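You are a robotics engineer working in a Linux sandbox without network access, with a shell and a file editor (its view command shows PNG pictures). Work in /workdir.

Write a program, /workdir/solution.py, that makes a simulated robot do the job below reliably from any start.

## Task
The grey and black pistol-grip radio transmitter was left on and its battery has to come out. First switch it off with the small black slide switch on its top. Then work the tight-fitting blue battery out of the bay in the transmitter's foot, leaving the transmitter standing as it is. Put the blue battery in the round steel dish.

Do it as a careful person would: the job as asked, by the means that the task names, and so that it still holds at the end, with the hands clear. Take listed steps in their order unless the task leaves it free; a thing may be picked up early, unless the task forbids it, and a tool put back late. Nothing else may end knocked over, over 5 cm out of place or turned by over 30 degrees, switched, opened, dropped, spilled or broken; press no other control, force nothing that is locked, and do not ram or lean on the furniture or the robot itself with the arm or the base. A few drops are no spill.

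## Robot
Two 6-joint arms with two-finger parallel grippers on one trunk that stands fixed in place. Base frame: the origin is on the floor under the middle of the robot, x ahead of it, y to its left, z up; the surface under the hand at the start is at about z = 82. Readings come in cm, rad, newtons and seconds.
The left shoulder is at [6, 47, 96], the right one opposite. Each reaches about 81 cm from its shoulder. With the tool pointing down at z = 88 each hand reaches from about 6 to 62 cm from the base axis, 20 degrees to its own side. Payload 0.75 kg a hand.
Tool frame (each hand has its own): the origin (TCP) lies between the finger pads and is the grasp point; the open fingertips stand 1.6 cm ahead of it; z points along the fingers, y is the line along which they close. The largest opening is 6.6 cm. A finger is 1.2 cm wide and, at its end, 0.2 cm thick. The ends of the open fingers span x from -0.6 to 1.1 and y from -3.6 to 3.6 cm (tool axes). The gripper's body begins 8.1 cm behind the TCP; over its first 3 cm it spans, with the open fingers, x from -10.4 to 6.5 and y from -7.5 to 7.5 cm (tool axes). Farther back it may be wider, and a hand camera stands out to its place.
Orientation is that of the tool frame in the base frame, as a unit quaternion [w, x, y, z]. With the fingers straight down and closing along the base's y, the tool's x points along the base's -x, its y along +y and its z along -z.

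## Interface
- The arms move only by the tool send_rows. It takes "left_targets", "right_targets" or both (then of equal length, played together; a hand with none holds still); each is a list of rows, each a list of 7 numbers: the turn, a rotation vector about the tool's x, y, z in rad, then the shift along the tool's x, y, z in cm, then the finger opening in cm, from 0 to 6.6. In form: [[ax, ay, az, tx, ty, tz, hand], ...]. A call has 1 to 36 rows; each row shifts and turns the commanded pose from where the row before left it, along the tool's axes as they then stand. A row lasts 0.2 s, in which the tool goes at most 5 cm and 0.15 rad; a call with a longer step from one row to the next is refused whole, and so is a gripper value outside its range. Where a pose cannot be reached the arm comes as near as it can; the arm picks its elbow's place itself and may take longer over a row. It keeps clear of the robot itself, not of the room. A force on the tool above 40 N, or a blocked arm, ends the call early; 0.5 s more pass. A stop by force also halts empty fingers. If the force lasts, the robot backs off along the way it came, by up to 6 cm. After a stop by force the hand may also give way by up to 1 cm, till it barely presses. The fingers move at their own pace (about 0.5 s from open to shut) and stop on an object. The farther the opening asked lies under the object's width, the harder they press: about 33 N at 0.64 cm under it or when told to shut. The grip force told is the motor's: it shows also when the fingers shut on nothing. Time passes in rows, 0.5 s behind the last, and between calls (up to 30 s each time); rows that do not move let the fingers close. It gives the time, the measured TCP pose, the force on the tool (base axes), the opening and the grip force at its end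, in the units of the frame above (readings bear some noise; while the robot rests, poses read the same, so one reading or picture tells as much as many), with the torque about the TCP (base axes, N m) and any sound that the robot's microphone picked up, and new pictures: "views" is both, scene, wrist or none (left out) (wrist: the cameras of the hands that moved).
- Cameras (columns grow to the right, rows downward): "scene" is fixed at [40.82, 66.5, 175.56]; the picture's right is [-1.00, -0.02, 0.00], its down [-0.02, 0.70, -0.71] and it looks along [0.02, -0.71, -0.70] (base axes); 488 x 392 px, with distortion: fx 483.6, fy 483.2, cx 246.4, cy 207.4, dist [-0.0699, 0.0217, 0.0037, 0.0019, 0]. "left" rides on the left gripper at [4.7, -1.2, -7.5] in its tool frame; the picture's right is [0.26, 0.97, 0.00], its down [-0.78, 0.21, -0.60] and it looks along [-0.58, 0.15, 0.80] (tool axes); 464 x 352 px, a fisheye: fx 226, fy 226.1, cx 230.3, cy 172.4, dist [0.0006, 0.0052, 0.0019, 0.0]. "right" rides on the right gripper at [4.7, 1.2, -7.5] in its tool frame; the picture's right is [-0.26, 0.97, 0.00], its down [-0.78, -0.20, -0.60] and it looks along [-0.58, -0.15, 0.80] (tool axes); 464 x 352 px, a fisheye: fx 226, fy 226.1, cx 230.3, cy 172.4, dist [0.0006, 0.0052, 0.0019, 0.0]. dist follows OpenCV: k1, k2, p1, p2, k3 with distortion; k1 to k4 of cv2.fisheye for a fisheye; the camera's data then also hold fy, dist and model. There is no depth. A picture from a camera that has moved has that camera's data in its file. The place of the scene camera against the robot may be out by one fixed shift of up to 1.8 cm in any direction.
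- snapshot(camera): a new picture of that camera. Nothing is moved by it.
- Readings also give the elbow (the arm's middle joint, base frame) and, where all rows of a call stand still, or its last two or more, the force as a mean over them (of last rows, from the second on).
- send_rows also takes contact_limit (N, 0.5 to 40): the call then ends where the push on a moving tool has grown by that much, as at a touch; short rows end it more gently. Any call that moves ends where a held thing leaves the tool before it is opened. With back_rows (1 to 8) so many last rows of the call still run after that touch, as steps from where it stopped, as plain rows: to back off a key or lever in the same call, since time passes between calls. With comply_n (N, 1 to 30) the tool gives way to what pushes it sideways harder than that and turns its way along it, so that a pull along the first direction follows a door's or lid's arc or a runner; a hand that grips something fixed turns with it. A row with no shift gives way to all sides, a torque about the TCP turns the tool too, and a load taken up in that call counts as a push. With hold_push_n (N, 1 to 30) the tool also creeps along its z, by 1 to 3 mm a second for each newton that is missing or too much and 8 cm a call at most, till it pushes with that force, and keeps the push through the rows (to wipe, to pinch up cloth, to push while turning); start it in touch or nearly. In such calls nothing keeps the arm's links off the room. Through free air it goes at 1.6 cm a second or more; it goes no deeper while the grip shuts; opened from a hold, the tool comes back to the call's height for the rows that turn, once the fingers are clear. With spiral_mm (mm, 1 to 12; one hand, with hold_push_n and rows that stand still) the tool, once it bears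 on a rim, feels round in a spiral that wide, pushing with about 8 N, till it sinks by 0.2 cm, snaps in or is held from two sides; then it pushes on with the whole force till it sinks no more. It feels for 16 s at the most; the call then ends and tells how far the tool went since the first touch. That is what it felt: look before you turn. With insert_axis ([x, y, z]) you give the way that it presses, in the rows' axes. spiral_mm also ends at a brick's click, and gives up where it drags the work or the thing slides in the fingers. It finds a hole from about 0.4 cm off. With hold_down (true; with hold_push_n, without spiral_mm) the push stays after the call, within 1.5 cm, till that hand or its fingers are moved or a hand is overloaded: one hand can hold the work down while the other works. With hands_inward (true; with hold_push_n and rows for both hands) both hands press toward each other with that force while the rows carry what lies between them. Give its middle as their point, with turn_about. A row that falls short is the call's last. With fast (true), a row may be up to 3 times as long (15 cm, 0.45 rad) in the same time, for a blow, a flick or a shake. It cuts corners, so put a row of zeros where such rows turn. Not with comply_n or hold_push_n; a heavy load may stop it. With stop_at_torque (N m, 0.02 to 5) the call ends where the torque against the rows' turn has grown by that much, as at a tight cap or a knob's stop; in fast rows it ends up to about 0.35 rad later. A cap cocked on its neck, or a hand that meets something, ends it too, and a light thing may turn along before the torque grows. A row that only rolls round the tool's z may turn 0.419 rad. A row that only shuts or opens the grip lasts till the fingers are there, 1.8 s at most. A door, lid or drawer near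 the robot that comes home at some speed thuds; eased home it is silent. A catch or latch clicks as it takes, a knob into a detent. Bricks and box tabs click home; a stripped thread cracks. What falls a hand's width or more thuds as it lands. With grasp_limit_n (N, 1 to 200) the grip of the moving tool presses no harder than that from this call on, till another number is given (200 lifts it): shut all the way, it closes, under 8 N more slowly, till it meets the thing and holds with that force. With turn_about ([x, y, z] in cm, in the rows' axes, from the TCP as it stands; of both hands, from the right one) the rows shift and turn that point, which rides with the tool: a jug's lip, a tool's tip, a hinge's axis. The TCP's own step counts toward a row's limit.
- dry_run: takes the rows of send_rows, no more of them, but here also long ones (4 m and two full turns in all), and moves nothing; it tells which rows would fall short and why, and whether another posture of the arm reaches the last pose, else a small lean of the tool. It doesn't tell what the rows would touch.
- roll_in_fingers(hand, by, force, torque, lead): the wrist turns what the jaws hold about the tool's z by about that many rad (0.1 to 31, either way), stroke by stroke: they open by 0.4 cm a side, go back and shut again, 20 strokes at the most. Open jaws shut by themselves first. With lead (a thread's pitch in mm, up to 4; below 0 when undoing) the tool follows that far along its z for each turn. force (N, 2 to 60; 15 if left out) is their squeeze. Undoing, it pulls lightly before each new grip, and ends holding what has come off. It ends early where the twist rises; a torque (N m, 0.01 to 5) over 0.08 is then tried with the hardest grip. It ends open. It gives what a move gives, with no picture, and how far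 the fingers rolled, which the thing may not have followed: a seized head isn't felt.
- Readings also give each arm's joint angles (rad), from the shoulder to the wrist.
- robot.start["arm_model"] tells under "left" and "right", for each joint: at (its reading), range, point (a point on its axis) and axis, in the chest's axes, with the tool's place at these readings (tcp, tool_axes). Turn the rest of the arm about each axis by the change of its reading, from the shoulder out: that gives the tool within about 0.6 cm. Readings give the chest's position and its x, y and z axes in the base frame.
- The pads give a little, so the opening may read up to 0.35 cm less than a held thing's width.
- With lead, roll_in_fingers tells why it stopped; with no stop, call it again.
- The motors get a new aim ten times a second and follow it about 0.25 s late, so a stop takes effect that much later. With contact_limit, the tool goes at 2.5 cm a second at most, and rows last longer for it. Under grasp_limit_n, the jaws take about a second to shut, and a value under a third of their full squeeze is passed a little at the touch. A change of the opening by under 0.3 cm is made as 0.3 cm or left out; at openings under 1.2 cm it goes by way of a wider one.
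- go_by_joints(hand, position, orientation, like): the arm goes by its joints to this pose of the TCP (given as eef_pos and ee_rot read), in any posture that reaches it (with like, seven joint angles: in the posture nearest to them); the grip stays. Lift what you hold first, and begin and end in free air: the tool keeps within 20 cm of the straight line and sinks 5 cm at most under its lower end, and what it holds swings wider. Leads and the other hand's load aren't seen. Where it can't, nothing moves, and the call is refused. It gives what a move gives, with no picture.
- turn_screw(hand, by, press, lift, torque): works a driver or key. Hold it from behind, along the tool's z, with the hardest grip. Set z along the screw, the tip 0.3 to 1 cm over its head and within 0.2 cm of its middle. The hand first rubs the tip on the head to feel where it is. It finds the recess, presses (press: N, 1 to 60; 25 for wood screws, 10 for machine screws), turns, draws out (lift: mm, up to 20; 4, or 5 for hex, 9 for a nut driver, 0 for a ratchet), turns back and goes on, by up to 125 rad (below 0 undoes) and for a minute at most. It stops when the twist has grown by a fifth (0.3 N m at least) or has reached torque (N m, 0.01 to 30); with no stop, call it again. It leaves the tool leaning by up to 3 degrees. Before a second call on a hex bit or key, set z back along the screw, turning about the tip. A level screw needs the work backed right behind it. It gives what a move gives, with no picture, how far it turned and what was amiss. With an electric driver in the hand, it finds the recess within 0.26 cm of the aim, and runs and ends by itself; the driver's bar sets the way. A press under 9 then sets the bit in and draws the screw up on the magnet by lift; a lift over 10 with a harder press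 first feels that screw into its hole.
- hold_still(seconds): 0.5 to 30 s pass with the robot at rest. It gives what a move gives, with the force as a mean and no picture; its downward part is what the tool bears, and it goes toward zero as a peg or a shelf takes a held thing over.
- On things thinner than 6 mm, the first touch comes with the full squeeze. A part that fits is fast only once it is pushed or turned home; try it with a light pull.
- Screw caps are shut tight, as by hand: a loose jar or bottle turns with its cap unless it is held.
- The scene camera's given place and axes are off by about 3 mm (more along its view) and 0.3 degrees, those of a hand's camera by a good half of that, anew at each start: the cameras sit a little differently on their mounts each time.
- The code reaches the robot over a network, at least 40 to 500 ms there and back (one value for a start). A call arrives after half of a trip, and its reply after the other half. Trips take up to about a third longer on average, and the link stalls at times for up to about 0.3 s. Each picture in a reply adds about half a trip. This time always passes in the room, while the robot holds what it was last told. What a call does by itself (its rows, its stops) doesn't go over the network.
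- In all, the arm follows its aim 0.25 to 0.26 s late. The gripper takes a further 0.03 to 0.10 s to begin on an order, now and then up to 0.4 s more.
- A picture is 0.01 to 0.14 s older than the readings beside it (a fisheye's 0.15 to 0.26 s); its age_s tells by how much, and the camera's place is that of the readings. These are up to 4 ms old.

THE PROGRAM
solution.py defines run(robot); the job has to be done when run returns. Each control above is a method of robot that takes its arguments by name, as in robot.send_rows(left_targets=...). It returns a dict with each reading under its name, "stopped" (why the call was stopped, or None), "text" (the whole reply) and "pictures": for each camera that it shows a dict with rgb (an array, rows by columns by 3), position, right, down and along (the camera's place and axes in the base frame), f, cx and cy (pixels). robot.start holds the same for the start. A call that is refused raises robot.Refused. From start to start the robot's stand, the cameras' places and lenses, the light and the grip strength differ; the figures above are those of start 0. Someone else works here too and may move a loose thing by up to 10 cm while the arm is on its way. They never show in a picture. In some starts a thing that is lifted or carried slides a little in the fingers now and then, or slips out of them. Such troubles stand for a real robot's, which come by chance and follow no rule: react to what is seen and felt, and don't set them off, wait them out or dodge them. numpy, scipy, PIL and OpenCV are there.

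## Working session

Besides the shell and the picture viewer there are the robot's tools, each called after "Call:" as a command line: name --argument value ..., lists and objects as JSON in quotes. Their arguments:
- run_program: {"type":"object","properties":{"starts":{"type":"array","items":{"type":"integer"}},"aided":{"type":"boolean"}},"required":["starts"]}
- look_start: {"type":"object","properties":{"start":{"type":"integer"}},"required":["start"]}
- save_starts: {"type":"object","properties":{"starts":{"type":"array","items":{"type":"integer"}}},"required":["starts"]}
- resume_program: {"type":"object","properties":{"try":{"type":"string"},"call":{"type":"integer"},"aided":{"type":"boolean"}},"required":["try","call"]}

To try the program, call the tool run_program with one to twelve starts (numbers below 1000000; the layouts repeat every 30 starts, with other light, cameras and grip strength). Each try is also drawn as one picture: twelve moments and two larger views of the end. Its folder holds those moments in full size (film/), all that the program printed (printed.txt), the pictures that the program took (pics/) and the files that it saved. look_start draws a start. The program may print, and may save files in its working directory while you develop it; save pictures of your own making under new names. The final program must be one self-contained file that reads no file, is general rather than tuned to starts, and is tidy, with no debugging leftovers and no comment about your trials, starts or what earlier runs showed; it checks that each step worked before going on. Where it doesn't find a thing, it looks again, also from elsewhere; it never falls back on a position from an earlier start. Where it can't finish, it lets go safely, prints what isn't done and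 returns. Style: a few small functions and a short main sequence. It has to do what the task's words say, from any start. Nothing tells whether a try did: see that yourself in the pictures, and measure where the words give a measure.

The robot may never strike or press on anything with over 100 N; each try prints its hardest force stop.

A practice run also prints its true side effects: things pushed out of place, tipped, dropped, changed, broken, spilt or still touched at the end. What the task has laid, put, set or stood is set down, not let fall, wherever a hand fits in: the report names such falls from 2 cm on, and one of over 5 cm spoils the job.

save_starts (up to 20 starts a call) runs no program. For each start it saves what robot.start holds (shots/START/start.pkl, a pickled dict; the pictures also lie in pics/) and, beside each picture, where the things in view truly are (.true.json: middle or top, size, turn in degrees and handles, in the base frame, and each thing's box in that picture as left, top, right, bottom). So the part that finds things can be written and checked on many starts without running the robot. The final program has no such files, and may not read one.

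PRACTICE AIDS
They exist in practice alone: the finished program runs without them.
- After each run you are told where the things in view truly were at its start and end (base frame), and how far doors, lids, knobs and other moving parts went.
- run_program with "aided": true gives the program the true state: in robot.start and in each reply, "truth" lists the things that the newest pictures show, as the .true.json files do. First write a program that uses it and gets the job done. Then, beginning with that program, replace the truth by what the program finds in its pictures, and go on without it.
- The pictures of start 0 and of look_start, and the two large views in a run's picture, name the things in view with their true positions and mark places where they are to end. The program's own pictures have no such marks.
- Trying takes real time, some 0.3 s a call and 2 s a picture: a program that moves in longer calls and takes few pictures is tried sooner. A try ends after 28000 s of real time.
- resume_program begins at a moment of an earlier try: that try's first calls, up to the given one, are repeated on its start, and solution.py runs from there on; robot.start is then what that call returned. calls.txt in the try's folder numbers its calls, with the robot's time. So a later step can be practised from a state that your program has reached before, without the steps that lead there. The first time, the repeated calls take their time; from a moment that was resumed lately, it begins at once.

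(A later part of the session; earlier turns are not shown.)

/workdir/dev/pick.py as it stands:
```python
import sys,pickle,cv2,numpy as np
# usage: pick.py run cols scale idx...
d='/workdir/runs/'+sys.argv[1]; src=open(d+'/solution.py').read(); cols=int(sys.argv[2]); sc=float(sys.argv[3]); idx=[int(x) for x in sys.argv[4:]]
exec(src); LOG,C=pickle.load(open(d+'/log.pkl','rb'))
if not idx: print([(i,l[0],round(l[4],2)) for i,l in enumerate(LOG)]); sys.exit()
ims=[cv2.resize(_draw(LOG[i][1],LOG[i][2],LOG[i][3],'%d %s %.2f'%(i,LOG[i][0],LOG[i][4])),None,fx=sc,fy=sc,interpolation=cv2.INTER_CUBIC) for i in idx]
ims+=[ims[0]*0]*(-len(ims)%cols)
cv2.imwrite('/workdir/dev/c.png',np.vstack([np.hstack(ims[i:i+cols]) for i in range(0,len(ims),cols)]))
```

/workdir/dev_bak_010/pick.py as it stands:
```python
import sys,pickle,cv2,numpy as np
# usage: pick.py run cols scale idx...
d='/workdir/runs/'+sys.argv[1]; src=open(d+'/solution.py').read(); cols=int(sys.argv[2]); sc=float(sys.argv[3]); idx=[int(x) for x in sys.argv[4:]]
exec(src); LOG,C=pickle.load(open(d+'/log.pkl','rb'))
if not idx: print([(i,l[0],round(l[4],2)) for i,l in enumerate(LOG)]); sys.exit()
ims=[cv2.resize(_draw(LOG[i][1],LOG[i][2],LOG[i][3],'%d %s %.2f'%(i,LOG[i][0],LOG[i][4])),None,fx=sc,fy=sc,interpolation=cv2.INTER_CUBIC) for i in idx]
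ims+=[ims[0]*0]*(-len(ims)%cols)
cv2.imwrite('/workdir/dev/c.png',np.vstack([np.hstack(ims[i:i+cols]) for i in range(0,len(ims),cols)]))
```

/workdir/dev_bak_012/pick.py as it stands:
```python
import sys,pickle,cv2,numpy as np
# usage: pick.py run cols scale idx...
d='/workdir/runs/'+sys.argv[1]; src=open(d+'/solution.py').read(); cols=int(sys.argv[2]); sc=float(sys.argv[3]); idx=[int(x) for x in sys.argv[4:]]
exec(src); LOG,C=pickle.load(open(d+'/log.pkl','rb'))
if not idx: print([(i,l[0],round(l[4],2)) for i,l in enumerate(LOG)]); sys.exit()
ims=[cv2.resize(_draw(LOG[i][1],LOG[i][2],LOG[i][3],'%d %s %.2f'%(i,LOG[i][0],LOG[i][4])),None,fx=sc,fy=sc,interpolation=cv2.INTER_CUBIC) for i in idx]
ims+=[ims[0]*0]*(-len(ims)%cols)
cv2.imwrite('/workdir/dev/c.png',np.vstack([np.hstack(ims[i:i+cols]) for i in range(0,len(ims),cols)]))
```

Call:
run_program --starts '[20,21,23,24,26,27,28,30,31,33]' --aided true

```text
start 20: the program ran to its end; ended at 200 s after 155 calls; force stops 0; side effects: none; picture: runs/013_start20/film.png
truly, at the start (base frame, cm): transmitter switch middle [47.7, -5.0, 101.8], slid to 1.2 (shut 0.0, open 1.2); radio transmitter middle [49.9, -5.0, 95.1], turned 0.0 degrees; transmitter battery middle [47.1, -5.0, 85.3], turned 0.0 degrees; steel parts dish middle [47.0, 13.0, 83.2], turned -90.0 degrees; lid middle [62.0, 42.0, 98.3], turned -90.0 degrees; front foam wheel middle [56.6, -42.7, 85.0], turned -57.0 degrees; front left steering knuckle middle [57.4, -42.2, 85.0], turned to -0.0 degrees (shut -18.0, open 18.0); fuel bottle middle [62.0, 42.0, 90.4], turned -90.0 degrees; front left suspension arm middle [60.2, -41.1, 84.1], turned to -0.0 degrees (shut 0.0, open 4.0); exhaust coupler middle [60.5, -48.5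, 83.3], turned -90.0 degrees
truly, at the end (base frame, cm): transmitter switch middle [46.5, -5.1, 101.8], slid to 0.0 (shut 0.0, open 1.2); radio transmitter middle [49.9, -5.1, 95.1], turned 1.0 degrees; transmitter battery middle [46.8, 13.0, 83.1], turned -7.0 degrees; steel parts dish middle [47.0, 13.0, 83.2], turned -90.0 degrees; front foam wheel middle [56.6, -42.7, 85.0], turned -57.0 degrees; front left steering knuckle middle [57.4, -42.2, 85.0], turned to -0.0 degrees (shut -18.0, open 18.0); fuel bottle middle [62.0, 42.0, 90.4], turned -90.0 degrees; front left suspension arm middle [60.2, -41.1, 84.1], turned to -0.0 degrees (shut 0.0, open 4.0); exhaust coupler middle [60.5, -48.5, 83.3], turned -90.0 degrees; front belt pulley middle [62.1, -46.3, 84.2], turned to 1.4 degrees (shut 0.0, open 360.0); exhaust coupler middle [61.7, -50.0, 83.3], turned -90.0 degrees
truly, parts that move: transmitter switch slides from 0 (shut) to 12 (open) mm: 12 at the start, -0 to 12 on the way, 0 at the end; front left steering knuckle turns from -18 (shut) to 18 (open) degrees: -0 at the start, -0 to -0 on the way, -0 at the end; front left suspension arm turns from 0 (shut) to 4 (open) degrees: -0 at the start, -0 to -0 on the way, -0 at the end; transmitter steering wheel turns from -35 (shut) to 35 (open) degrees: -0 at the start, -0 to -0 on the way, 0 at the end; transmitter brake trigger turns from 0 (shut) to 22 (open) degrees: -0 at the start, -0 to -0 on the way, -0 at the end; front belt pulley turns from 0 (shut) to 360 (open) degrees: 1.4 at the start, 1.4 to 1.4 on the way, 1.4 at the end; front right suspension arm turns from 0 (shut) to 4 (open) degrees: -0 at the start, -0 to -0 on the way, -0 at the end; front right steering knuckle turns from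 -18 (shut) to 18 (open) degrees: -0 at the start, -0 to -0 on the way, -0 at the end
move_battery: test drop
calls 155 time [200.1]

start 21: the program ran to its end; ended at 270 s after 211 calls; force stops 0; side effects: pack was dropped, not set down; transmitter battery was let fall 5 cm into its place; picture: runs/013_start21/film.png
truly, at the start (base frame, cm): transmitter switch middle [47.7, 0.0, 101.8], slid to 1.2 (shut 0.0, open 1.2); radio transmitter middle [49.9, 0.0, 95.1], turned 0.0 degrees; transmitter battery middle [47.1, 0.0, 85.3], turned 0.0 degrees; steel parts dish middle [47.0, 18.0, 83.2], turned -90.0 degrees; lid middle [62.0, 47.0, 98.3], turned -90.0 degrees; front foam wheel middle [56.6, -37.7, 85.0], turned -57.0 degrees; fuel bottle middle [62.0, 47.0, 90.4], turned -90.0 degrees; front left steering knuckle middle [57.4, -37.2, 85.0], turned to -0.0 degrees (shut -18.0, open 18.0); exhaust coupler middle [60.5, -43.5, 83.3], turned -90.0 degrees
truly, at the end (base frame, cm): transmitter switch middle [46.6, 0.0, 101.8], slid to 0.0 (shut 0.0, open 1.2); radio transmitter middle [50.0, 0.0, 95.1], turned 0.0 degrees; transmitter battery middle [47.1, 11.1, 82.7], turned -1.0 degrees; steel parts dish middle [47.2, 18.3, 83.2], turned -93.0 degrees; lid middle [62.0, 47.0, 98.3], turned -90.0 degrees; front foam wheel middle [56.6, -37.7, 85.0], turned -57.0 degrees; fuel bottle middle [62.0, 47.0, 90.4], turned -90.0 degrees; exhaust coupler middle [60.5, -43.5, 83.3], turned -90.0 degrees; pinion gear middle [60.4, -51.1, 82.4], turned -90.0 degrees; front belt pulley middle [62.1, -41.3, 84.2], turned to 1.4 degrees (shut 0.0, open 360.0); exhaust coupler middle [61.7, -45.0, 83.3], turned -90.0 degrees
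truly, parts that move: transmitter switch slides from 0 (shut) to 12 (open) mm: 12 at the start, -0 to 12 on the way, 0 at the end; front left steering knuckle turns from -18 (shut) to 18 (open) degrees: -0 at the start, -0 to -0 on the way, -0 at the end; transmitter steering wheel turns from -35 (shut) to 35 (open) degrees: -0 at the start, -0 to -0 on the way, -0 at the end; transmitter brake trigger turns from 0 (shut) to 22 (open) degrees: -0 at the start, -0 to -0 on the way, -0 at the end; front left suspension arm turns from 0 (shut) to 4 (open) degrees: -0 at the start, -0 to -0 on the way, -0 at the end; front right suspension arm turns from 0 (shut) to 4 (open) degrees: -0 at the start, -0 to -0 on the way, -0 at the end; front belt pulley turns from 0 (shut) to 360 (open) degrees: 1.4 at the start, 1.4 to 1.4 on the way, 1.4 at the end; tank lid turns from 0 (shut) to 85 (open) degrees: -0 at the start, -0 to -0 on the way, -0 at the end
move_battery: test drop
move_battery: the hand's camera does not see it where it should be
move_battery: the hand's camera does not see it where it should be
move_battery: the hand's camera does not see it where it should be
move_battery: the hand's camera does not see it where it should be
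Not done: the battery is not in the dish (move_battery failed again and again).
calls 211 time [270.1]

start 23: the program ran to its end; ended at 265 s after 198 calls; force stops 0; side effects: none; picture: runs/013_start23/film.png
truly, at the start (base frame, cm): transmitter switch middle [47.7, 0.0, 101.8], slid to 1.2 (shut 0.0, open 1.2); radio transmitter middle [49.9, 0.0, 95.1], turned 0.0 degrees; transmitter battery middle [47.1, 0.0, 85.3], turned 0.0 degrees; steel parts dish middle [47.0, 18.0, 83.2], turned -90.0 degrees; lid middle [62.0, 47.0, 98.3], turned -90.0 degrees; front foam wheel middle [56.6, -37.7, 85.0], turned -57.0 degrees; fuel bottle middle [62.0, 47.0, 90.4], turned -90.0 degrees; front left steering knuckle middle [57.4, -37.2, 85.0], turned to -0.0 degrees (shut -18.0, open 18.0); exhaust coupler middle [60.5, -43.5, 83.3], turned -90.0 degrees
truly, at the end (base frame, cm): transmitter switch middle [46.6, 0.1, 101.8], slid to 0.0 (shut 0.0, open 1.2); radio transmitter middle [50.1, 0.1, 95.1], turned 0.0 degrees; transmitter battery middle [46.7, 18.1, 83.1], turned -1.0 degrees; steel parts dish middle [47.0, 18.0, 83.2], turned -90.0 degrees; lid middle [62.0, 47.0, 98.3], turned -90.0 degrees; front foam wheel middle [56.6, -37.7, 85.0], turned -57.0 degrees; fuel bottle middle [62.0, 47.0, 90.4], turned -90.0 degrees; exhaust coupler middle [60.5, -43.5, 83.3], turned -90.0 degrees; front left suspension arm middle [60.2, -36.1, 84.1], turned to -0.0 degrees (shut 0.0, open 4.0); front belt pulley middle [62.1, -41.3, 84.2], turned to 1.4 degrees (shut 0.0, open 360.0); exhaust coupler middle [61.7, -45.0, 83.3], turned -90.0 degrees
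truly, parts that move: transmitter switch slides from 0 (shut) to 12 (open) mm: 12 at the start, -0 to 12 on the way, 0 at the end; front left steering knuckle turns from -18 (shut) to 18 (open) degrees: -0 at the start, -0 to -0 on the way, -0 at the end; transmitter steering wheel turns from -35 (shut) to 35 (open) degrees: -0 at the start, -0 to -0 on the way, 0 at the end; transmitter brake trigger turns from 0 (shut) to 22 (open) degrees: -0 at the start, -0 to -0 on the way, -0 at the end; front left suspension arm turns from 0 (shut) to 4 (open) degrees: -0 at the start, -0 to -0 on the way, -0 at the end; front right suspension arm turns from 0 (shut) to 4 (open) degrees: -0 at the start, -0 to -0 on the way, -0 at the end; front belt pulley turns from 0 (shut) to 360 (open) degrees: 1.4 at the start, 1.4 to 1.4 on the way, 1.4 at the end; tank lid turns from 0 (shut) to 85 (open) degrees: -0 at the start, -0 to -0 on the way, -0 at the end
move_battery: test drop
  STOP 101 send_rows stopped in row 11 (left hand): the force on the tool changed by as much as was asked; the commanded pose now lies on the row's line, as far along as the tool got
  STOP 135 send_rows stopped in row 12 (left hand): the held thing left the tool; the commanded pose is now the measured one
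move_battery: a move was stopped (stopped in row 12 (left hand): the held thing left the tool; the commanded pose is now the measured one)
calls 198 time [264.8]

start 24: the program ran to its end; ended at 242 s after 161 calls; force stops 0; side effects: none; picture: runs/013_start24/film.png
truly, at the start (base frame, cm): transmitter switch middle [47.7, -5.0, 101.8], slid to 1.2 (shut 0.0, open 1.2); radio transmitter middle [49.9, -5.0, 95.1], turned 0.0 degrees; transmitter battery middle [47.1, -5.0, 85.3], turned 0.0 degrees; steel parts dish middle [47.0, 13.0, 83.2], turned -90.0 degrees; lid middle [62.0, 42.0, 98.3], turned -90.0 degrees; front foam wheel middle [56.6, -42.7, 85.0], turned -57.0 degrees; fuel bottle middle [62.0, 42.0, 90.4], turned -90.0 degrees; front left suspension arm middle [60.2, -41.1, 84.1], turned to -0.0 degrees (shut 0.0, open 4.0); exhaust coupler middle [60.5, -48.5, 83.3], turned -90.0 degrees; front belt pulley middle [62.1, -46.3, 84.2], turned to 1.4 degrees (shut 0.0, open 360.0)
truly, at the end (base frame, cm): transmitter switch middle [46.6, -5.2, 101.8], slid to 0.0 (shut 0.0, open 1.2); radio transmitter middle [50.1, -5.2, 95.1], turned 1.0 degrees; transmitter battery middle [46.7, 13.0, 83.1], turned -9.0 degrees; steel parts dish middle [47.0, 13.0, 83.2], turned -90.0 degrees; lid middle [62.0, 42.0, 98.3], turned -90.0 degrees; front foam wheel middle [56.6, -42.7, 85.0], turned -57.0 degrees; front left steering knuckle middle [57.4, -42.2, 85.0], turned to -0.0 degrees (shut -18.0, open 18.0); fuel bottle middle [62.0, 42.0, 90.4], turned -90.0 degrees; front left suspension arm middle [60.2, -41.1, 84.1], turned to -0.0 degrees (shut 0.0, open 4.0); exhaust coupler middle [60.5, -48.5, 83.3],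 turned -90.0 degrees; front left tie rod middle [62.0, -43.2, 84.9], turned to 0.0 degrees (shut -20.0, open 20.0); front belt pulley middle [62.1, -46.3, 84.2], turned to 1.4 degrees (shut 0.0, open 360.0); exhaust coupler middle [61.7, -50.0, 83.3], turned -90.0 degrees
truly, parts that move: transmitter switch slides from 0 (shut) to 12 (open) mm: 12 at the start, -0 to 12 on the way, 0 at the end; front left suspension arm turns from 0 (shut) to 4 (open) degrees: -0 at the start, -0 to -0 on the way, -0 at the end; front belt pulley turns from 0 (shut) to 360 (open) degrees: 1.4 at the start, 1.4 to 1.4 on the way, 1.4 at the end; transmitter steering wheel turns from -35 (shut) to 35 (open) degrees: -0 at the start, -0 to -0 on the way, -0 at the end; transmitter brake trigger turns from 0 (shut) to 22 (open) degrees: -0 at the start, -0 to -0 on the way, -0 at the end; front right suspension arm turns from 0 (shut) to 4 (open) degrees: -0 at the start, -0 to -0 on the way, -0 at the end; front right steering knuckle turns from -18 (shut) to 18 (open) degrees: -0 at the start, -0 to -0 on the way, -0 at the end; front right tie rod turns from -20 (shut) to 20 (open) degrees: 0 at the start, 0 to 0 on the way, 0 at the end
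move_battery: test drop
calls 161 time [242.3]

start 26: the program ran to its end; ended at 209 s after 144 calls; force stops 0; side effects: none; picture: runs/013_start26/film.png
truly, at the start (base frame, cm): transmitter switch middle [47.7, -5.0, 101.8], slid to 1.2 (shut 0.0, open 1.2); radio transmitter middle [49.9, -5.0, 95.1], turned 0.0 degrees; transmitter battery middle [47.1, -5.0, 85.3], turned 0.0 degrees; steel parts dish middle [47.0, 13.0, 83.2], turned -90.0 degrees; lid middle [62.0, 42.0, 98.3], turned -90.0 degrees; front foam wheel middle [56.6, -42.7, 85.0], turned -57.0 degrees; fuel bottle middle [62.0, 42.0, 90.4], turned -90.0 degrees; front left suspension arm middle [60.2, -41.1, 84.1], turned to -0.0 degrees (shut 0.0, open 4.0); exhaust coupler middle [60.5, -48.5, 83.3], turned -90.0 degrees
truly, at the end (base frame, cm): transmitter switch middle [46.6, -4.9, 101.8], slid to 0.0 (shut 0.0, open 1.2); radio transmitter middle [50.0, -4.9, 95.1], turned 0.0 degrees; transmitter battery middle [45.7, 13.0, 83.1], turned -2.0 degrees; steel parts dish middle [47.0, 13.0, 83.2], turned -90.0 degrees; lid middle [62.0, 42.0, 98.3], turned -90.0 degrees; front foam wheel middle [56.6, -42.7, 85.0], turned -57.0 degrees; fuel bottle middle [62.0, 42.0, 90.4], turned -90.0 degrees; front left suspension arm middle [60.2, -41.1, 84.1], turned to -0.0 degrees (shut 0.0, open 4.0); exhaust coupler middle [60.5, -48.5, 83.3], turned -90.0 degrees; front belt pulley middle [62.1, -46.3, 84.2], turned to 1.4 degrees (shut 0.0, open 360.0); exhaust coupler middle [61.7, -50.0, 83.3], turned -90.0 degrees
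truly, parts that move: transmitter switch slides from 0 (shut) to 12 (open) mm: 12 at the start, -0 to 12 on the way, 0 at the end; front left suspension arm turns from 0 (shut) to 4 (open) degrees: -0 at the start, -0 to -0 on the way, -0 at the end; transmitter steering wheel turns from -35 (shut) to 35 (open) degrees: -0 at the start, -0 to -0 on the way, -0 at the end; transmitter brake trigger turns from 0 (shut) to 22 (open) degrees: -0 at the start, -0 to -0 on the way, -0 at the end; front right suspension arm turns from 0 (shut) to 4 (open) degrees: -0 at the start, -0 to -0 on the way, -0 at the end; front belt pulley turns from 0 (shut) to 360 (open) degrees: 1.4 at the start, 1.4 to 1.4 on the way, 1.4 at the end; front right steering knuckle turns from -18 (shut) to 18 (open) degrees: -0 at the start, -0 to -0 on the way, -0 at the end; tank lid turns from 0 (shut) to 85 (open) degrees: -0 at the start, -0 to -0 on the way, -0 at the end
move_battery: test drop
calls 144 time [208.5]

start 27: the program ran to its end; ended at 267 s after 184 calls; force stops 0; side effects: none; picture: runs/013_start27/film.png
truly, at the start (base frame, cm): transmitter switch middle [47.7, -5.0, 101.8], slid to 1.2 (shut 0.0, open 1.2); radio transmitter middle [49.9, -5.0, 95.1], turned 0.0 degrees; transmitter battery middle [47.1, -5.0, 85.3], turned 0.0 degrees; steel parts dish middle [47.0, 13.0, 83.2], turned -90.0 degrees; lid middle [62.0, 42.0, 98.3], turned -90.0 degrees; front foam wheel middle [56.6, -42.7, 85.0], turned -57.0 degrees; front left steering knuckle middle [57.4, -42.2, 85.0], turned to -0.0 degrees (shut -18.0, open 18.0); fuel bottle middle [62.0, 42.0, 90.4], turned -90.0 degrees; front left suspension arm middle [60.2, -41.1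, 84.1], turned to -0.0 degrees (shut 0.0, open 4.0); exhaust coupler middle [60.5, -48.5, 83.3], turned -90.0 degrees
truly, at the end (base frame, cm): transmitter switch middle [46.7, -5.0, 101.8], slid to 0.0 (shut 0.0, open 1.2); radio transmitter middle [50.1, -5.0, 95.1], turned 1.0 degrees; transmitter battery middle [45.2, 13.0, 83.1], turned 0.0 degrees; steel parts dish middle [46.9, 13.0, 83.2], turned -91.0 degrees; lid middle [62.0, 42.0, 98.3], turned -90.0 degrees; front foam wheel middle [56.6, -42.7, 85.0], turned -57.0 degrees; front left steering knuckle middle [57.4, -42.2, 85.0], turned to -0.0 degrees (shut -18.0, open 18.0); fuel bottle middle [62.0, 42.0, 90.4], turned -90.0 degrees; front left suspension arm middle [60.2, -41.1, 84.1], turned to -0.0 degrees (shut 0.0, open 4.0); exhaust coupler middle [60.5, -48.5, 83.3], turned -90.0 degrees; front belt pulley middle [62.1, -46.3, 84.2], turned to 1.4 degrees (shut 0.0, open 360.0); exhaust coupler middle [61.7, -50.0, 83.3], turned -90.0 degrees
truly, parts that move: transmitter switch slides from 0 (shut) to 12 (open) mm: 12 at the start, -0 to 12 on the way, 0 at the end; front left steering knuckle turns from -18 (shut) to 18 (open) degrees: -0 at the start, -0 to -0 on the way, -0 at the end; front left suspension arm turns from 0 (shut) to 4 (open) degrees: -0 at the start, -0 to -0 on the way, -0 at the end; transmitter steering wheel turns from -35 (shut) to 35 (open) degrees: -0 at the start, -0 to -0 on the way, 0 at the end; transmitter brake trigger turns from 0 (shut) to 22 (open) degrees: -0 at the start, -0 to -0 on the way, -0 at the end; front belt pulley turns from 0 (shut) to 360 (open) degrees: 1.4 at the start, 1.4 to 1.4 on the way, 1.4 at the end; front right suspension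 arm turns from 0 (shut) to 4 (open) degrees: -0 at the start, -0 to -0 on the way, -0 at the end; tank lid turns from 0 (shut) to 85 (open) degrees: -0 at the start, -0 to -0 on the way, -0 at the end
move_battery: test drop
calls 184 time [266.9]

start 28: the program ran to its end; ended at 241 s after 194 calls; force stops 0; side effects: none; picture: runs/013_start28/film.png
truly, at the start (base frame, cm): transmitter switch middle [47.7, -5.0, 101.8], slid to 1.2 (shut 0.0, open 1.2); radio transmitter middle [49.9, -5.0, 95.1], turned 0.0 degrees; transmitter battery middle [47.1, -5.0, 85.3], turned 0.0 degrees; steel parts dish middle [47.0, 13.0, 83.2], turned -90.0 degrees; lid middle [62.0, 42.0, 98.3], turned -90.0 degrees; front foam wheel middle [56.6, -42.7, 85.0], turned -57.0 degrees; front left steering knuckle middle [57.4, -42.2, 85.0], turned to -0.0 degrees (shut -18.0, open 18.0); fuel bottle middle [62.0, 42.0, 90.4], turned -90.0 degrees; front left suspension arm middle [60.2, -41.1, 84.1], turned to -0.0 degrees (shut 0.0, open 4.0); exhaust coupler middle [60.5, -48.5, 83.3], turned -90.0 degrees
truly, at the end (base frame, cm): transmitter switch middle [46.6, -5.2, 101.8], slid to 0.0 (shut 0.0, open 1.2); radio transmitter middle [50.0, -5.1, 95.1], turned 1.0 degrees; transmitter battery middle [46.7, 13.1, 83.1], turned -6.0 degrees; steel parts dish middle [47.0, 13.0, 83.2], turned -90.0 degrees; lid middle [62.0, 42.0, 98.3], turned -90.0 degrees; front foam wheel middle [56.6, -42.7, 85.0], turned -57.0 degrees; front left steering knuckle middle [57.4, -42.2, 85.0], turned to -0.0 degrees (shut -18.0, open 18.0); fuel bottle middle [62.0, 42.0, 90.4], turned -90.0 degrees; front left suspension arm middle [60.2, -41.1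, 84.1], turned to -0.0 degrees (shut 0.0, open 4.0); exhaust coupler middle [60.5, -48.5, 83.3], turned -90.0 degrees; front belt pulley middle [62.1, -46.3, 84.2], turned to 1.4 degrees (shut 0.0, open 360.0); exhaust coupler middle [61.7, -50.0, 83.3], turned -90.0 degrees
truly, parts that move: transmitter switch slides from 0 (shut) to 12 (open) mm: 12 at the start, -0 to 12 on the way, 0 at the end; front left steering knuckle turns from -18 (shut) to 18 (open) degrees: -0 at the start, -0 to -0 on the way, -0 at the end; front left suspension arm turns from 0 (shut) to 4 (open) degrees: -0 at the start, -0 to -0 on the way, -0 at the end; transmitter steering wheel turns from -35 (shut) to 35 (open) degrees: -0 at the start, -0 to -0 on the way, -0 at the end; transmitter brake trigger turns from 0 (shut) to 22 (open) degrees: -0 at the start, -0 to -0 on the way, -0 at the end; front belt pulley turns from 0 (shut) to 360 (open) degrees: 1.4 at the start, 1.4 to 1.4 on the way, 1.4 at the end; front right suspension arm turns from 0 (shut) to 4 (open) degrees: -0 at the start, -0 to -0 on the way, -0 at the end; tank lid turns from 0 (shut) to 85 (open) degrees: -0 at the start, -0 to -0 on the way, -0 at the end
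move_battery: test drop
  STOP 98 send_rows stopped in row 9 (left hand): the force on the tool changed by as much as was asked; the commanded pose now lies on the row's line, as far along as the tool got
move_battery: the hand has met something
calls 194 time [240.6]

start 30: the program ran to its end; ended at 336 s after 233 calls; force stops 0; side effects: transmitter battery was let fall 4 cm into its place; picture: runs/013_start30/film.png
truly, at the start (base frame, cm): transmitter switch middle [52.7, -5.0, 101.8], slid to 1.2 (shut 0.0, open 1.2); radio transmitter middle [54.9, -5.0, 95.1], turned 0.0 degrees; transmitter battery middle [52.1, -5.0, 85.3], turned 0.0 degrees; steel parts dish middle [52.0, 13.0, 83.2], turned -90.0 degrees; lid middle [67.0, 42.0, 98.3], turned -90.0 degrees; front foam wheel middle [61.6, -42.7, 85.0], turned -57.0 degrees; front left steering knuckle middle [62.4, -42.2, 85.0], turned to -0.0 degrees (shut -18.0, open 18.0)
truly, at the end (base frame, cm): transmitter switch middle [51.3, -5.1, 101.8], slid to 0.0 (shut 0.0, open 1.2); radio transmitter middle [54.8, -5.0, 95.1], turned 2.0 degrees; transmitter battery middle [44.2, -5.0, 82.7], turned 3.0 degrees; steel parts dish middle [52.0, 13.0, 83.2], turned -90.0 degrees; front foam wheel middle [61.6, -42.7, 85.0], turned -57.0 degrees; front left steering knuckle middle [62.4, -42.2, 85.0], turned to -0.0 degrees (shut -18.0, open 18.0)
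truly, parts that move: transmitter switch slides from 0 (shut) to 12 (open) mm: 12 at the start, -0 to 12 on the way, 0 at the end; front left steering knuckle turns from -18 (shut) to 18 (open) degrees: -0 at the start, -0 to -0 on the way, -0 at the end; transmitter steering wheel turns from -35 (shut) to 35 (open) degrees: -0 at the start, -0 to -0 on the way, -0 at the end; transmitter brake trigger turns from 0 (shut) to 22 (open) degrees: -0 at the start, -0 to -0 on the way, -0 at the end; front left suspension arm turns from 0 (shut) to 4 (open) degrees: -0 at the start, -0 to -0 on the way, -0 at the end; front belt pulley turns from 0 (shut) to 360 (open) degrees: 1.4 at the start, 1.4 to 1.4 on the way, 1.4 at the end; front right suspension arm turns from 0 (shut) to 4 (open) degrees: -0 at the start, -0 to -0 on the way, -0 at the end; tank lid turns from 0 (shut) to 85 (open) degrees: -0 at the start, -0 to -0 on the way, -0 at the end
move_battery: test drop
move_battery: a move was refused (row 9 steps farther than a row can; nothing moved)
move_battery: the hand does not get there
move_battery: it has moved
move_battery: a move was refused (row 16 steps farther than a row can; nothing moved)
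Not done: the battery is not in the dish (move_battery failed again and again).
calls 231 time [336.2]

start 31: the program ran to its end; ended at 230 s after 170 calls; force stops 0; side effects: none; picture: runs/013_start31/film.png
truly, at the start (base frame, cm): transmitter switch middle [47.7, 0.0, 101.8], slid to 1.2 (shut 0.0, open 1.2); radio transmitter middle [49.9, 0.0, 95.1], turned 0.0 degrees; transmitter battery middle [47.1, 0.0, 85.3], turned 0.0 degrees; steel parts dish middle [47.0, 18.0, 83.2], turned -90.0 degrees; lid middle [62.0, 47.0, 98.3], turned -90.0 degrees; front foam wheel middle [56.6, -37.7, 85.0], turned -57.0 degrees; fuel bottle middle [62.0, 47.0, 90.4], turned -90.0 degrees; front left steering knuckle middle [57.4, -37.2, 85.0], turned to -0.0 degrees (shut -18.0, open 18.0); exhaust coupler middle [60.5, -43.5, 83.3], turned -90.0 degrees
truly, at the end (base frame, cm): transmitter switch middle [46.6, 0.3, 101.8], slid to 0.0 (shut 0.0, open 1.2); radio transmitter middle [50.0, 0.3, 95.1], turned 0.0 degrees; transmitter battery middle [44.5, 27.5, 83.1], turned 98.0 degrees; steel parts dish middle [45.1, 27.5, 83.2], turned -97.0 degrees; lid middle [62.0, 47.0, 98.3], turned -90.0 degrees; front foam wheel middle [56.6, -37.7, 85.0], turned -57.0 degrees; fuel bottle middle [62.0, 47.0, 90.4], turned -90.0 degrees; front left steering knuckle middle [57.4, -37.2, 85.0], turned to -0.0 degrees (shut -18.0, open 18.0); exhaust coupler middle [60.5, -43.5, 83.3], turned -90.0 degrees; front left suspension arm middle [60.2, -36.1, 84.1], turned to -0.0 degrees (shut 0.0, open 4.0); front belt pulley middle [62.1, -41.3, 84.2], turned to 1.4 degrees (shut 0.0, open 360.0); exhaust coupler middle [61.7, -45.0,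 83.3], turned -90.0 degrees
truly, parts that move: transmitter switch slides from 0 (shut) to 12 (open) mm: 12 at the start, -0 to 12 on the way, 0 at the end; front left steering knuckle turns from -18 (shut) to 18 (open) degrees: -0 at the start, -0 to -0 on the way, -0 at the end; transmitter steering wheel turns from -35 (shut) to 35 (open) degrees: -0 at the start, -0 to -0 on the way, -0 at the end; front left suspension arm turns from 0 (shut) to 4 (open) degrees: -0 at the start, -0 to -0 on the way, -0 at the end; transmitter brake trigger turns from 0 (shut) to 22 (open) degrees: -0 at the start, -0 to -0 on the way, -0 at the end; front belt pulley turns from 0 (shut) to 360 (open) degrees: 1.4 at the start, 1.4 to 1.4 on the way, 1.4 at the end; front right suspension arm turns from 0 (shut) to 4 (open) degrees: -0 at the start, -0 to -0 on the way, -0 at the end; front right steering knuckle turns from -18 (shut) to 18 (open) degrees: -0 at the start, -0 to -0 on the way, -0 at the end
move_battery: test drop
calls 170 time [230.1]

start 33: the program ran to its end; ended at 357 s after 329 calls; force stops 0; side effects: transmitter battery was let fall 2 cm into its place; picture: runs/013_start33/film.png
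truly, at the start (base frame, cm): transmitter switch middle [52.7, -5.0, 101.8], slid to 1.2 (shut 0.0, open 1.2); radio transmitter middle [54.9, -5.0, 95.1], turned 0.0 degrees; transmitter battery middle [52.1, -5.0, 85.3], turned 0.0 degrees; steel parts dish middle [52.0, 13.0, 83.2], turned -90.0 degrees; lid middle [67.0, 42.0, 98.3], turned -90.0 degrees; front foam wheel middle [61.6, -42.7, 85.0], turned -57.0 degrees
truly, at the end (base frame, cm): transmitter switch middle [51.5, -5.2, 101.8], slid to 0.0 (shut 0.0, open 1.2); radio transmitter middle [55.0, -5.1, 95.1], turned 2.0 degrees; transmitter battery middle [52.3, 3.3, 82.7], turned 0.0 degrees; steel parts dish middle [52.0, 13.1, 83.2], turned -91.0 degrees; lid middle [67.0, 42.0, 98.3], turned -90.0 degrees; front foam wheel middle [61.6, -42.7, 85.0], turned -57.0 degrees
truly, parts that move: transmitter switch slides from 0 (shut) to 12 (open) mm: 12 at the start, -0 to 12 on the way, 0 at the end; transmitter steering wheel turns from -35 (shut) to 35 (open) degrees: -0 at the start, -0 to -0 on the way, -0 at the end; front left suspension arm turns from 0 (shut) to 4 (open) degrees: -0 at the start, -0 to -0 on the way, -0 at the end; transmitter brake trigger turns from 0 (shut) to 22 (open) degrees: -0 at the start, -0 to -0 on the way, -0 at the end; front belt pulley turns from 0 (shut) to 360 (open) degrees: 1.4 at the start, 1.4 to 1.4 on the way, 1.4 at the end; front right suspension arm turns from 0 (shut) to 4 (open) degrees: -0 at the start, -0 to -0 on the way, -0 at the end; tank lid turns from 0 (shut) to 85 (open) degrees: -0 at the start, -0 to -0 on the way, -0 at the end; charger start key slides from 0 (shut) to 2 (open) mm: -0 at the start, -0 to -0 on the way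, -0 at the end
  STOP 99 send_rows stopped in row 4 (left hand): the held thing left the tool; the commanded pose is now the measured one
move_battery: a move was stopped (stopped in row 4 (left hand): the held thing left the tool; the commanded pose is now the measured one)
  STOP 140 send_rows stopped in row 4 (left hand): the held thing left the tool; the commanded pose is now the measured one
move_battery: a move was stopped (stopped in row 4 (left hand): the held thing left the tool; the commanded pose is now the measured one)
move_battery: test drop
move_battery: the hand's camera does not see it where it should be
move_battery: the hand does not get there
Not done: the battery is not in the dish (move_battery failed again and again).
calls 329 time [357.3]
```

```bash
cd /workdir && for s in 33 30 21; do echo == $s; sed -n '/take gap/,$p' runs/013_start$s/detail.txt | cut -c1-200; done
```

```text
== 33
  take gap 2.04
21:f0.69/0.4   lift [ 0.13 -0.   -0.23] [-0.  2.  0.] 2.04
22:f0.65/0.3   lift [0.2  0.01 0.26] [-0.  2.  1.] 2.0
23:f0.62/0.1   lift [0.27 0.05 0.47] [-0.  2.  1.] 2.0
24:f0.60/0.2   lift [ 0.23 -0.08  1.36] [-1.  1.  1.] 2.0
  T trouble  switch[-0.0] mitter[[55.0, -5.0, 95.1], 0.0, 0] attery[[50.2, -4.9, 85.8], -2.0, 11]
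26:f0.77 27:r0.72/1.1   skew -4
28:f0.69/0.4   at [ 0.25 -0.    0.06] [1. 0. 0.]
29:f0.59/0.1   at [0.03 0.15 0.04] [ 0. -0. -0.]
30:f0.54/0.3 31:f0.56/0.1   at [-0.04  0.   -0.11] [0. 0. 0.]
32:f0.57/0.1   at [ 0.07 -0.05  0.13] [ 0. -0. -0.]
  take gap 2.0
33:f0.63/0.2   lift [ 0.11 -0.03  0.34] [ 1.  1. -0.] 2.0
34:f0.64/0.1   lift [ 0.05 -0.02  0.39] [0. 1. 0.] 2.0
35:f0.61/0.2   lift [ 0.1  -0.03  0.62] [0. 2. 1.] 2.0
36:f0.60/0.2   lift [-0.   -0.11  1.22] [-0.  1.  1.] 2.0
  T trouble  switch[0.0] mitter[[55.0, -5.0, 95.1], 1.0, 0] attery[[50.0, -5.1, 85.8], -5.0, 6]
38:f0.77 39:r0.71/1.0   skew -4
40:f0.67/0.4   at [0.15 0.18 0.1 ] [0. 0. 0.]
41:f0.59/0.2   at [ 0.2  -0.04  0.06] [ 0. -0. -0.]
42:f0.54/0.3 43:f0.53/0.1 44:f0.55/0.2 45:f0.54/0.2   at [-0.05 -0.04 -0.01] [ 0.  1. -0.]
46:f0.56/0.4 47:f0.58/0.2 48:f0.56/0.1 49:f0.59/0.0   at [-0.05 -0.07  0.1 ] [-0. -0. -0.]
  take gap 2.0
50:f0.66/0.1   lift [-0.09  0.01  0.13] [-0.  1.  0.] 2.0
51:f0.62/0.3   lift [0.08 0.05 0.57] [-0.  2.  1.] 2.0
52:f0.62/0.1   lift [0.08 0.03 1.18] [-0.  2.  1.] 2.0
53:f0.70/0.7   T trouble  switch[0.0] mitter[[55.0, -5.0, 95.1], 1.0, 0] attery[[47.2, 5.0, 82.7], 7.0, 0]
55:f0.78 56:r0.70/1.0 57:f0.78 58:b0.45   grasp [  2. 140.  -0.] 4.4 0.6 [ 56.  44.  73. -46.  49.  85.]
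59:r0.40/3.4 60:f0.47/0.7 61:f0.47/0.8   at [-0.38 -0.72 -0.25] [-3. -3.  2.]
62:f0.47/0.9 63:f0.47/0.1   at [ 0.   -0.12  0.12] [-0.  0. -0.]
64:f0.47/1.0 65:f0.29/3.6   T trouble  switch[-0.0] mitter[[55.0, -5.0, 95.1], 1.0, 0] attery[[52.3, 3.3, 82.7], 0.0, 0]
67:f0.79 68:r0.70/1.0 69:f0.78 70:b0.61   grasp [  1. 140.  -0.] 4.4 0.6 [ 53.  54.  54. -40.  53.  73.]
71:r0.46/3.1 72:f0.48/0.9   at [ 0.   -0.74 -0.19] [-4. -4.  3.]
73:f0.48/0.6 74:f0.48/0.1   at [ 0.06  0.02 -0.01] [-0.  1. -0.]
75:f0.49/1.1 76:f0.49/0.4 77:f0.51/0.5 78:f0.51/0.7   at [-1.96  0.85  1.18] [ 2. -4. -0.]
  T trouble  switch[0.0] mitter[[55.0, -5.1, 95.1], 2.0, 0] attery[[52.3, 3.3, 82.7], 0.0, 0]

== 30
  take gap 1.99
18:f0.72/0.2   lift [-0.02  0.02 -0.32] [ 0. -0.  1.] 1.99
19:f0.72/0.1   lift [-0.02  0.04 -0.02] [0. 1. 1.] 1.99
20:f0.62/0.2   lift [0.25 0.13 0.83] [0. 1. 1.] 1.99
21:f0.54/0.2   lift [0.28 0.07 1.54] [0. 2. 0.] 1.99
22:f0.78/0.4   T trouble  switch[-0.0] mitter[[54.7, -5.0, 95.3], 1.0, 1] attery[[44.2, -5.0, 82.7], 3.0, 0]
24:f0.81 25:r0.70/2.5 26:f0.80 27:b0.64   grasp [  1. 129.   0.] 4.4 3.6 [ 67.  65.  38. -53.  65.  87.]
28:r0.39/2.2 29:f0.45/0.7   at [-0.46 -0.23 -0.26] [-4. -4. -1.]
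30:f0.50/1.3 31:f0.53/0.2   at [-0.23  0.07 -0.23] [-0. -1.  1.]
32:f0.55/0.7   T trouble  switch[-0.0] mitter[[54.6, -5.0, 95.2], 1.0, 1] attery[[44.2, -5.0, 82.7], 3.0, 0]
34:f0.81 35:r0.70/2.4 36:f0.82 37:b0.63   grasp [  3. 129.   0.] 4.4 3.5 [ 67.  66.  36. -52.  67.  87.]
38:r0.39/2.5 39:f0.45/1.3 40:f0.51/1.6 41:f0.53/1.3 42:f0.51/0.4   at [-1.07  2.04 -1.47] [ 3.  0. -1.]
  T trouble  switch[0.0] mitter[[54.6, -5.0, 95.3], 1.0, 1] attery[[44.2, -5.0, 82.7], 3.0, 0]
44:f0.81 45:r0.71/2.4 46:f0.81 47:b0.62   grasp [  2. 129.   0.] 4.4 3.6 [ 67.  65.  38. -53.  66.  87.]
48:r0.37/2.2 49:f0.46/0.6   at [-0.73 -0.06  0.09] [-2. -4. -4.]
50:f0.52/1.7   T trouble  switch[-0.0] mitter[[54.6, -5.0, 95.3], 1.0, 1] attery[[44.2, -5.0, 82.7], 3.0, 0]
52:f0.82 53:r0.70/2.3 54:f0.80 55:b0.64   grasp [  2. 129.   0.] 4.4 3.6 [ 67.  65.  38. -53.  66.  87.]
56:r0.37/2.1 57:f0.45/0.7   at [-0.79 -0.02 -0.07] [-2. -4. -5.]
58:f0.50/1.6 59:f0.53/0.5 60:f0.54/0.2   at [-0.19 -0.   -0.18] [ 0. -1.  1.]
61:f0.52/0.6   T trouble  switch[0.0] mitter[[54.6, -5.0, 95.3], 2.0, 1] attery[[44.2, -5.0, 82.7], 3.0, 0]

== 21
  take gap 1.99
20:f0.73/0.3   lift [-0.02 -0.03 -0.12] [-0.  1. -0.] 1.99
21:f0.66/0.2   lift [0.13 0.06 0.38] [-0.  3.  0.] 1.99
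22:f0.66/0.1   lift [ 0.1  -0.01  1.17] [-0.  2. -0.] 1.99
23:f0.79/0.5   T trouble  switch[0.0] mitter[[50.0, 0.1, 95.1], 0.0, 0] attery[[47.1, 11.1, 82.7], -1.0, 0]
25:f0.86 26:r0.68/2.6 27:f0.86 28:b0.69   grasp [-90. 155.  -0.] 6.6 0.4 [ 32.  38.  79.  27.  52. -73.]
29:r0.43/1.5 30:f0.42/0.3   at [0.23 0.04 0.32] [-1.  3. -1.]
31:f0.35/0.1   at [ 0.06  0.11 -0.15] [-1.  7. -1.]
32:f0.01/0.7   T trouble  switch[0.0] mitter[[50.0, 0.1, 95.1], 0.0, 0] attery[[47.1, 11.1, 82.7], -1.0, 0]
34:f0.87 35:r0.68/2.6 36:f0.87 37:b0.72   grasp [-90. 155.  -0.] 6.6 0.7 [ 32.  38.  79.  27.  52. -73.]
38:r0.43/1.5 39:f0.42/0.2   at [0.12 0.14 0.26] [-1.  3. -2.]
40:f0.38/0.2   at [0.14 0.08 0.23] [-0.  4. -1.]
41:f0.05/2.8   T trouble  switch[0.0] mitter[[50.0, 0.1, 95.1], 0.0, 0] attery[[47.1, 11.1, 82.7], -1.0, 0]
43:f0.87 44:r0.67/2.6 45:f0.87 46:b0.72   grasp [-90. 155.  -0.] 6.6 0.8 [ 32.  38.  79.  27.  52. -72.]
47:r0.43/1.2 48:f0.42/0.4   at [-0.14  0.08  0.38] [-1.  3.  1.]
49:f0.38/0.3   at [0.2  0.13 0.21] [-0.  4. -2.]
50:f0.25/0.2   T trouble  switch[0.0] mitter[[50.0, 0.0, 95.1], 0.0, 0] attery[[47.1, 11.1, 82.7], -1.0, 0]
52:f0.87 53:r0.67/2.7 54:f0.87 55:b0.71   grasp [-90. 155.  -0.] 6.6 0.8 [ 32.  38.  79.  27.  52. -73.]
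56:r0.43/1.2 57:f0.41/0.4   at [0.04 0.05 0.42] [-1.  2.  1.]
58:f0.38/0.2   at [0.1  0.09 0.15] [-0.  4. -2.]
59:f0.29/0.3   T trouble  switch[0.0] mitter[[50.0, 0.0, 95.1], 0.0, 0] attery[[47.1, 11.1, 82.7], -1.0, 0]
```

```bash
cd /workdir && python3 dev/pick.py 013_start33 4 1 58 59 60 62 64 65 75 78 && cp dev/c.png dev/c1.png && python3 dev/pick.py 013_start30 4 1 27 28 29 30 31 32 40 42 && cp dev/c.png dev/c2.png && python3 dev/pick.py 013_start21 4 1 29 30 31 32 && python3 -c "
import cv2,numpy as np
cv2.imwrite('dev/c.png',np.vstack([cv2.imread('dev/c1.png'),cv2.imread('dev/c2.png'),cv2.imread('dev/c.png')]))"
```

```text
(no output)
```

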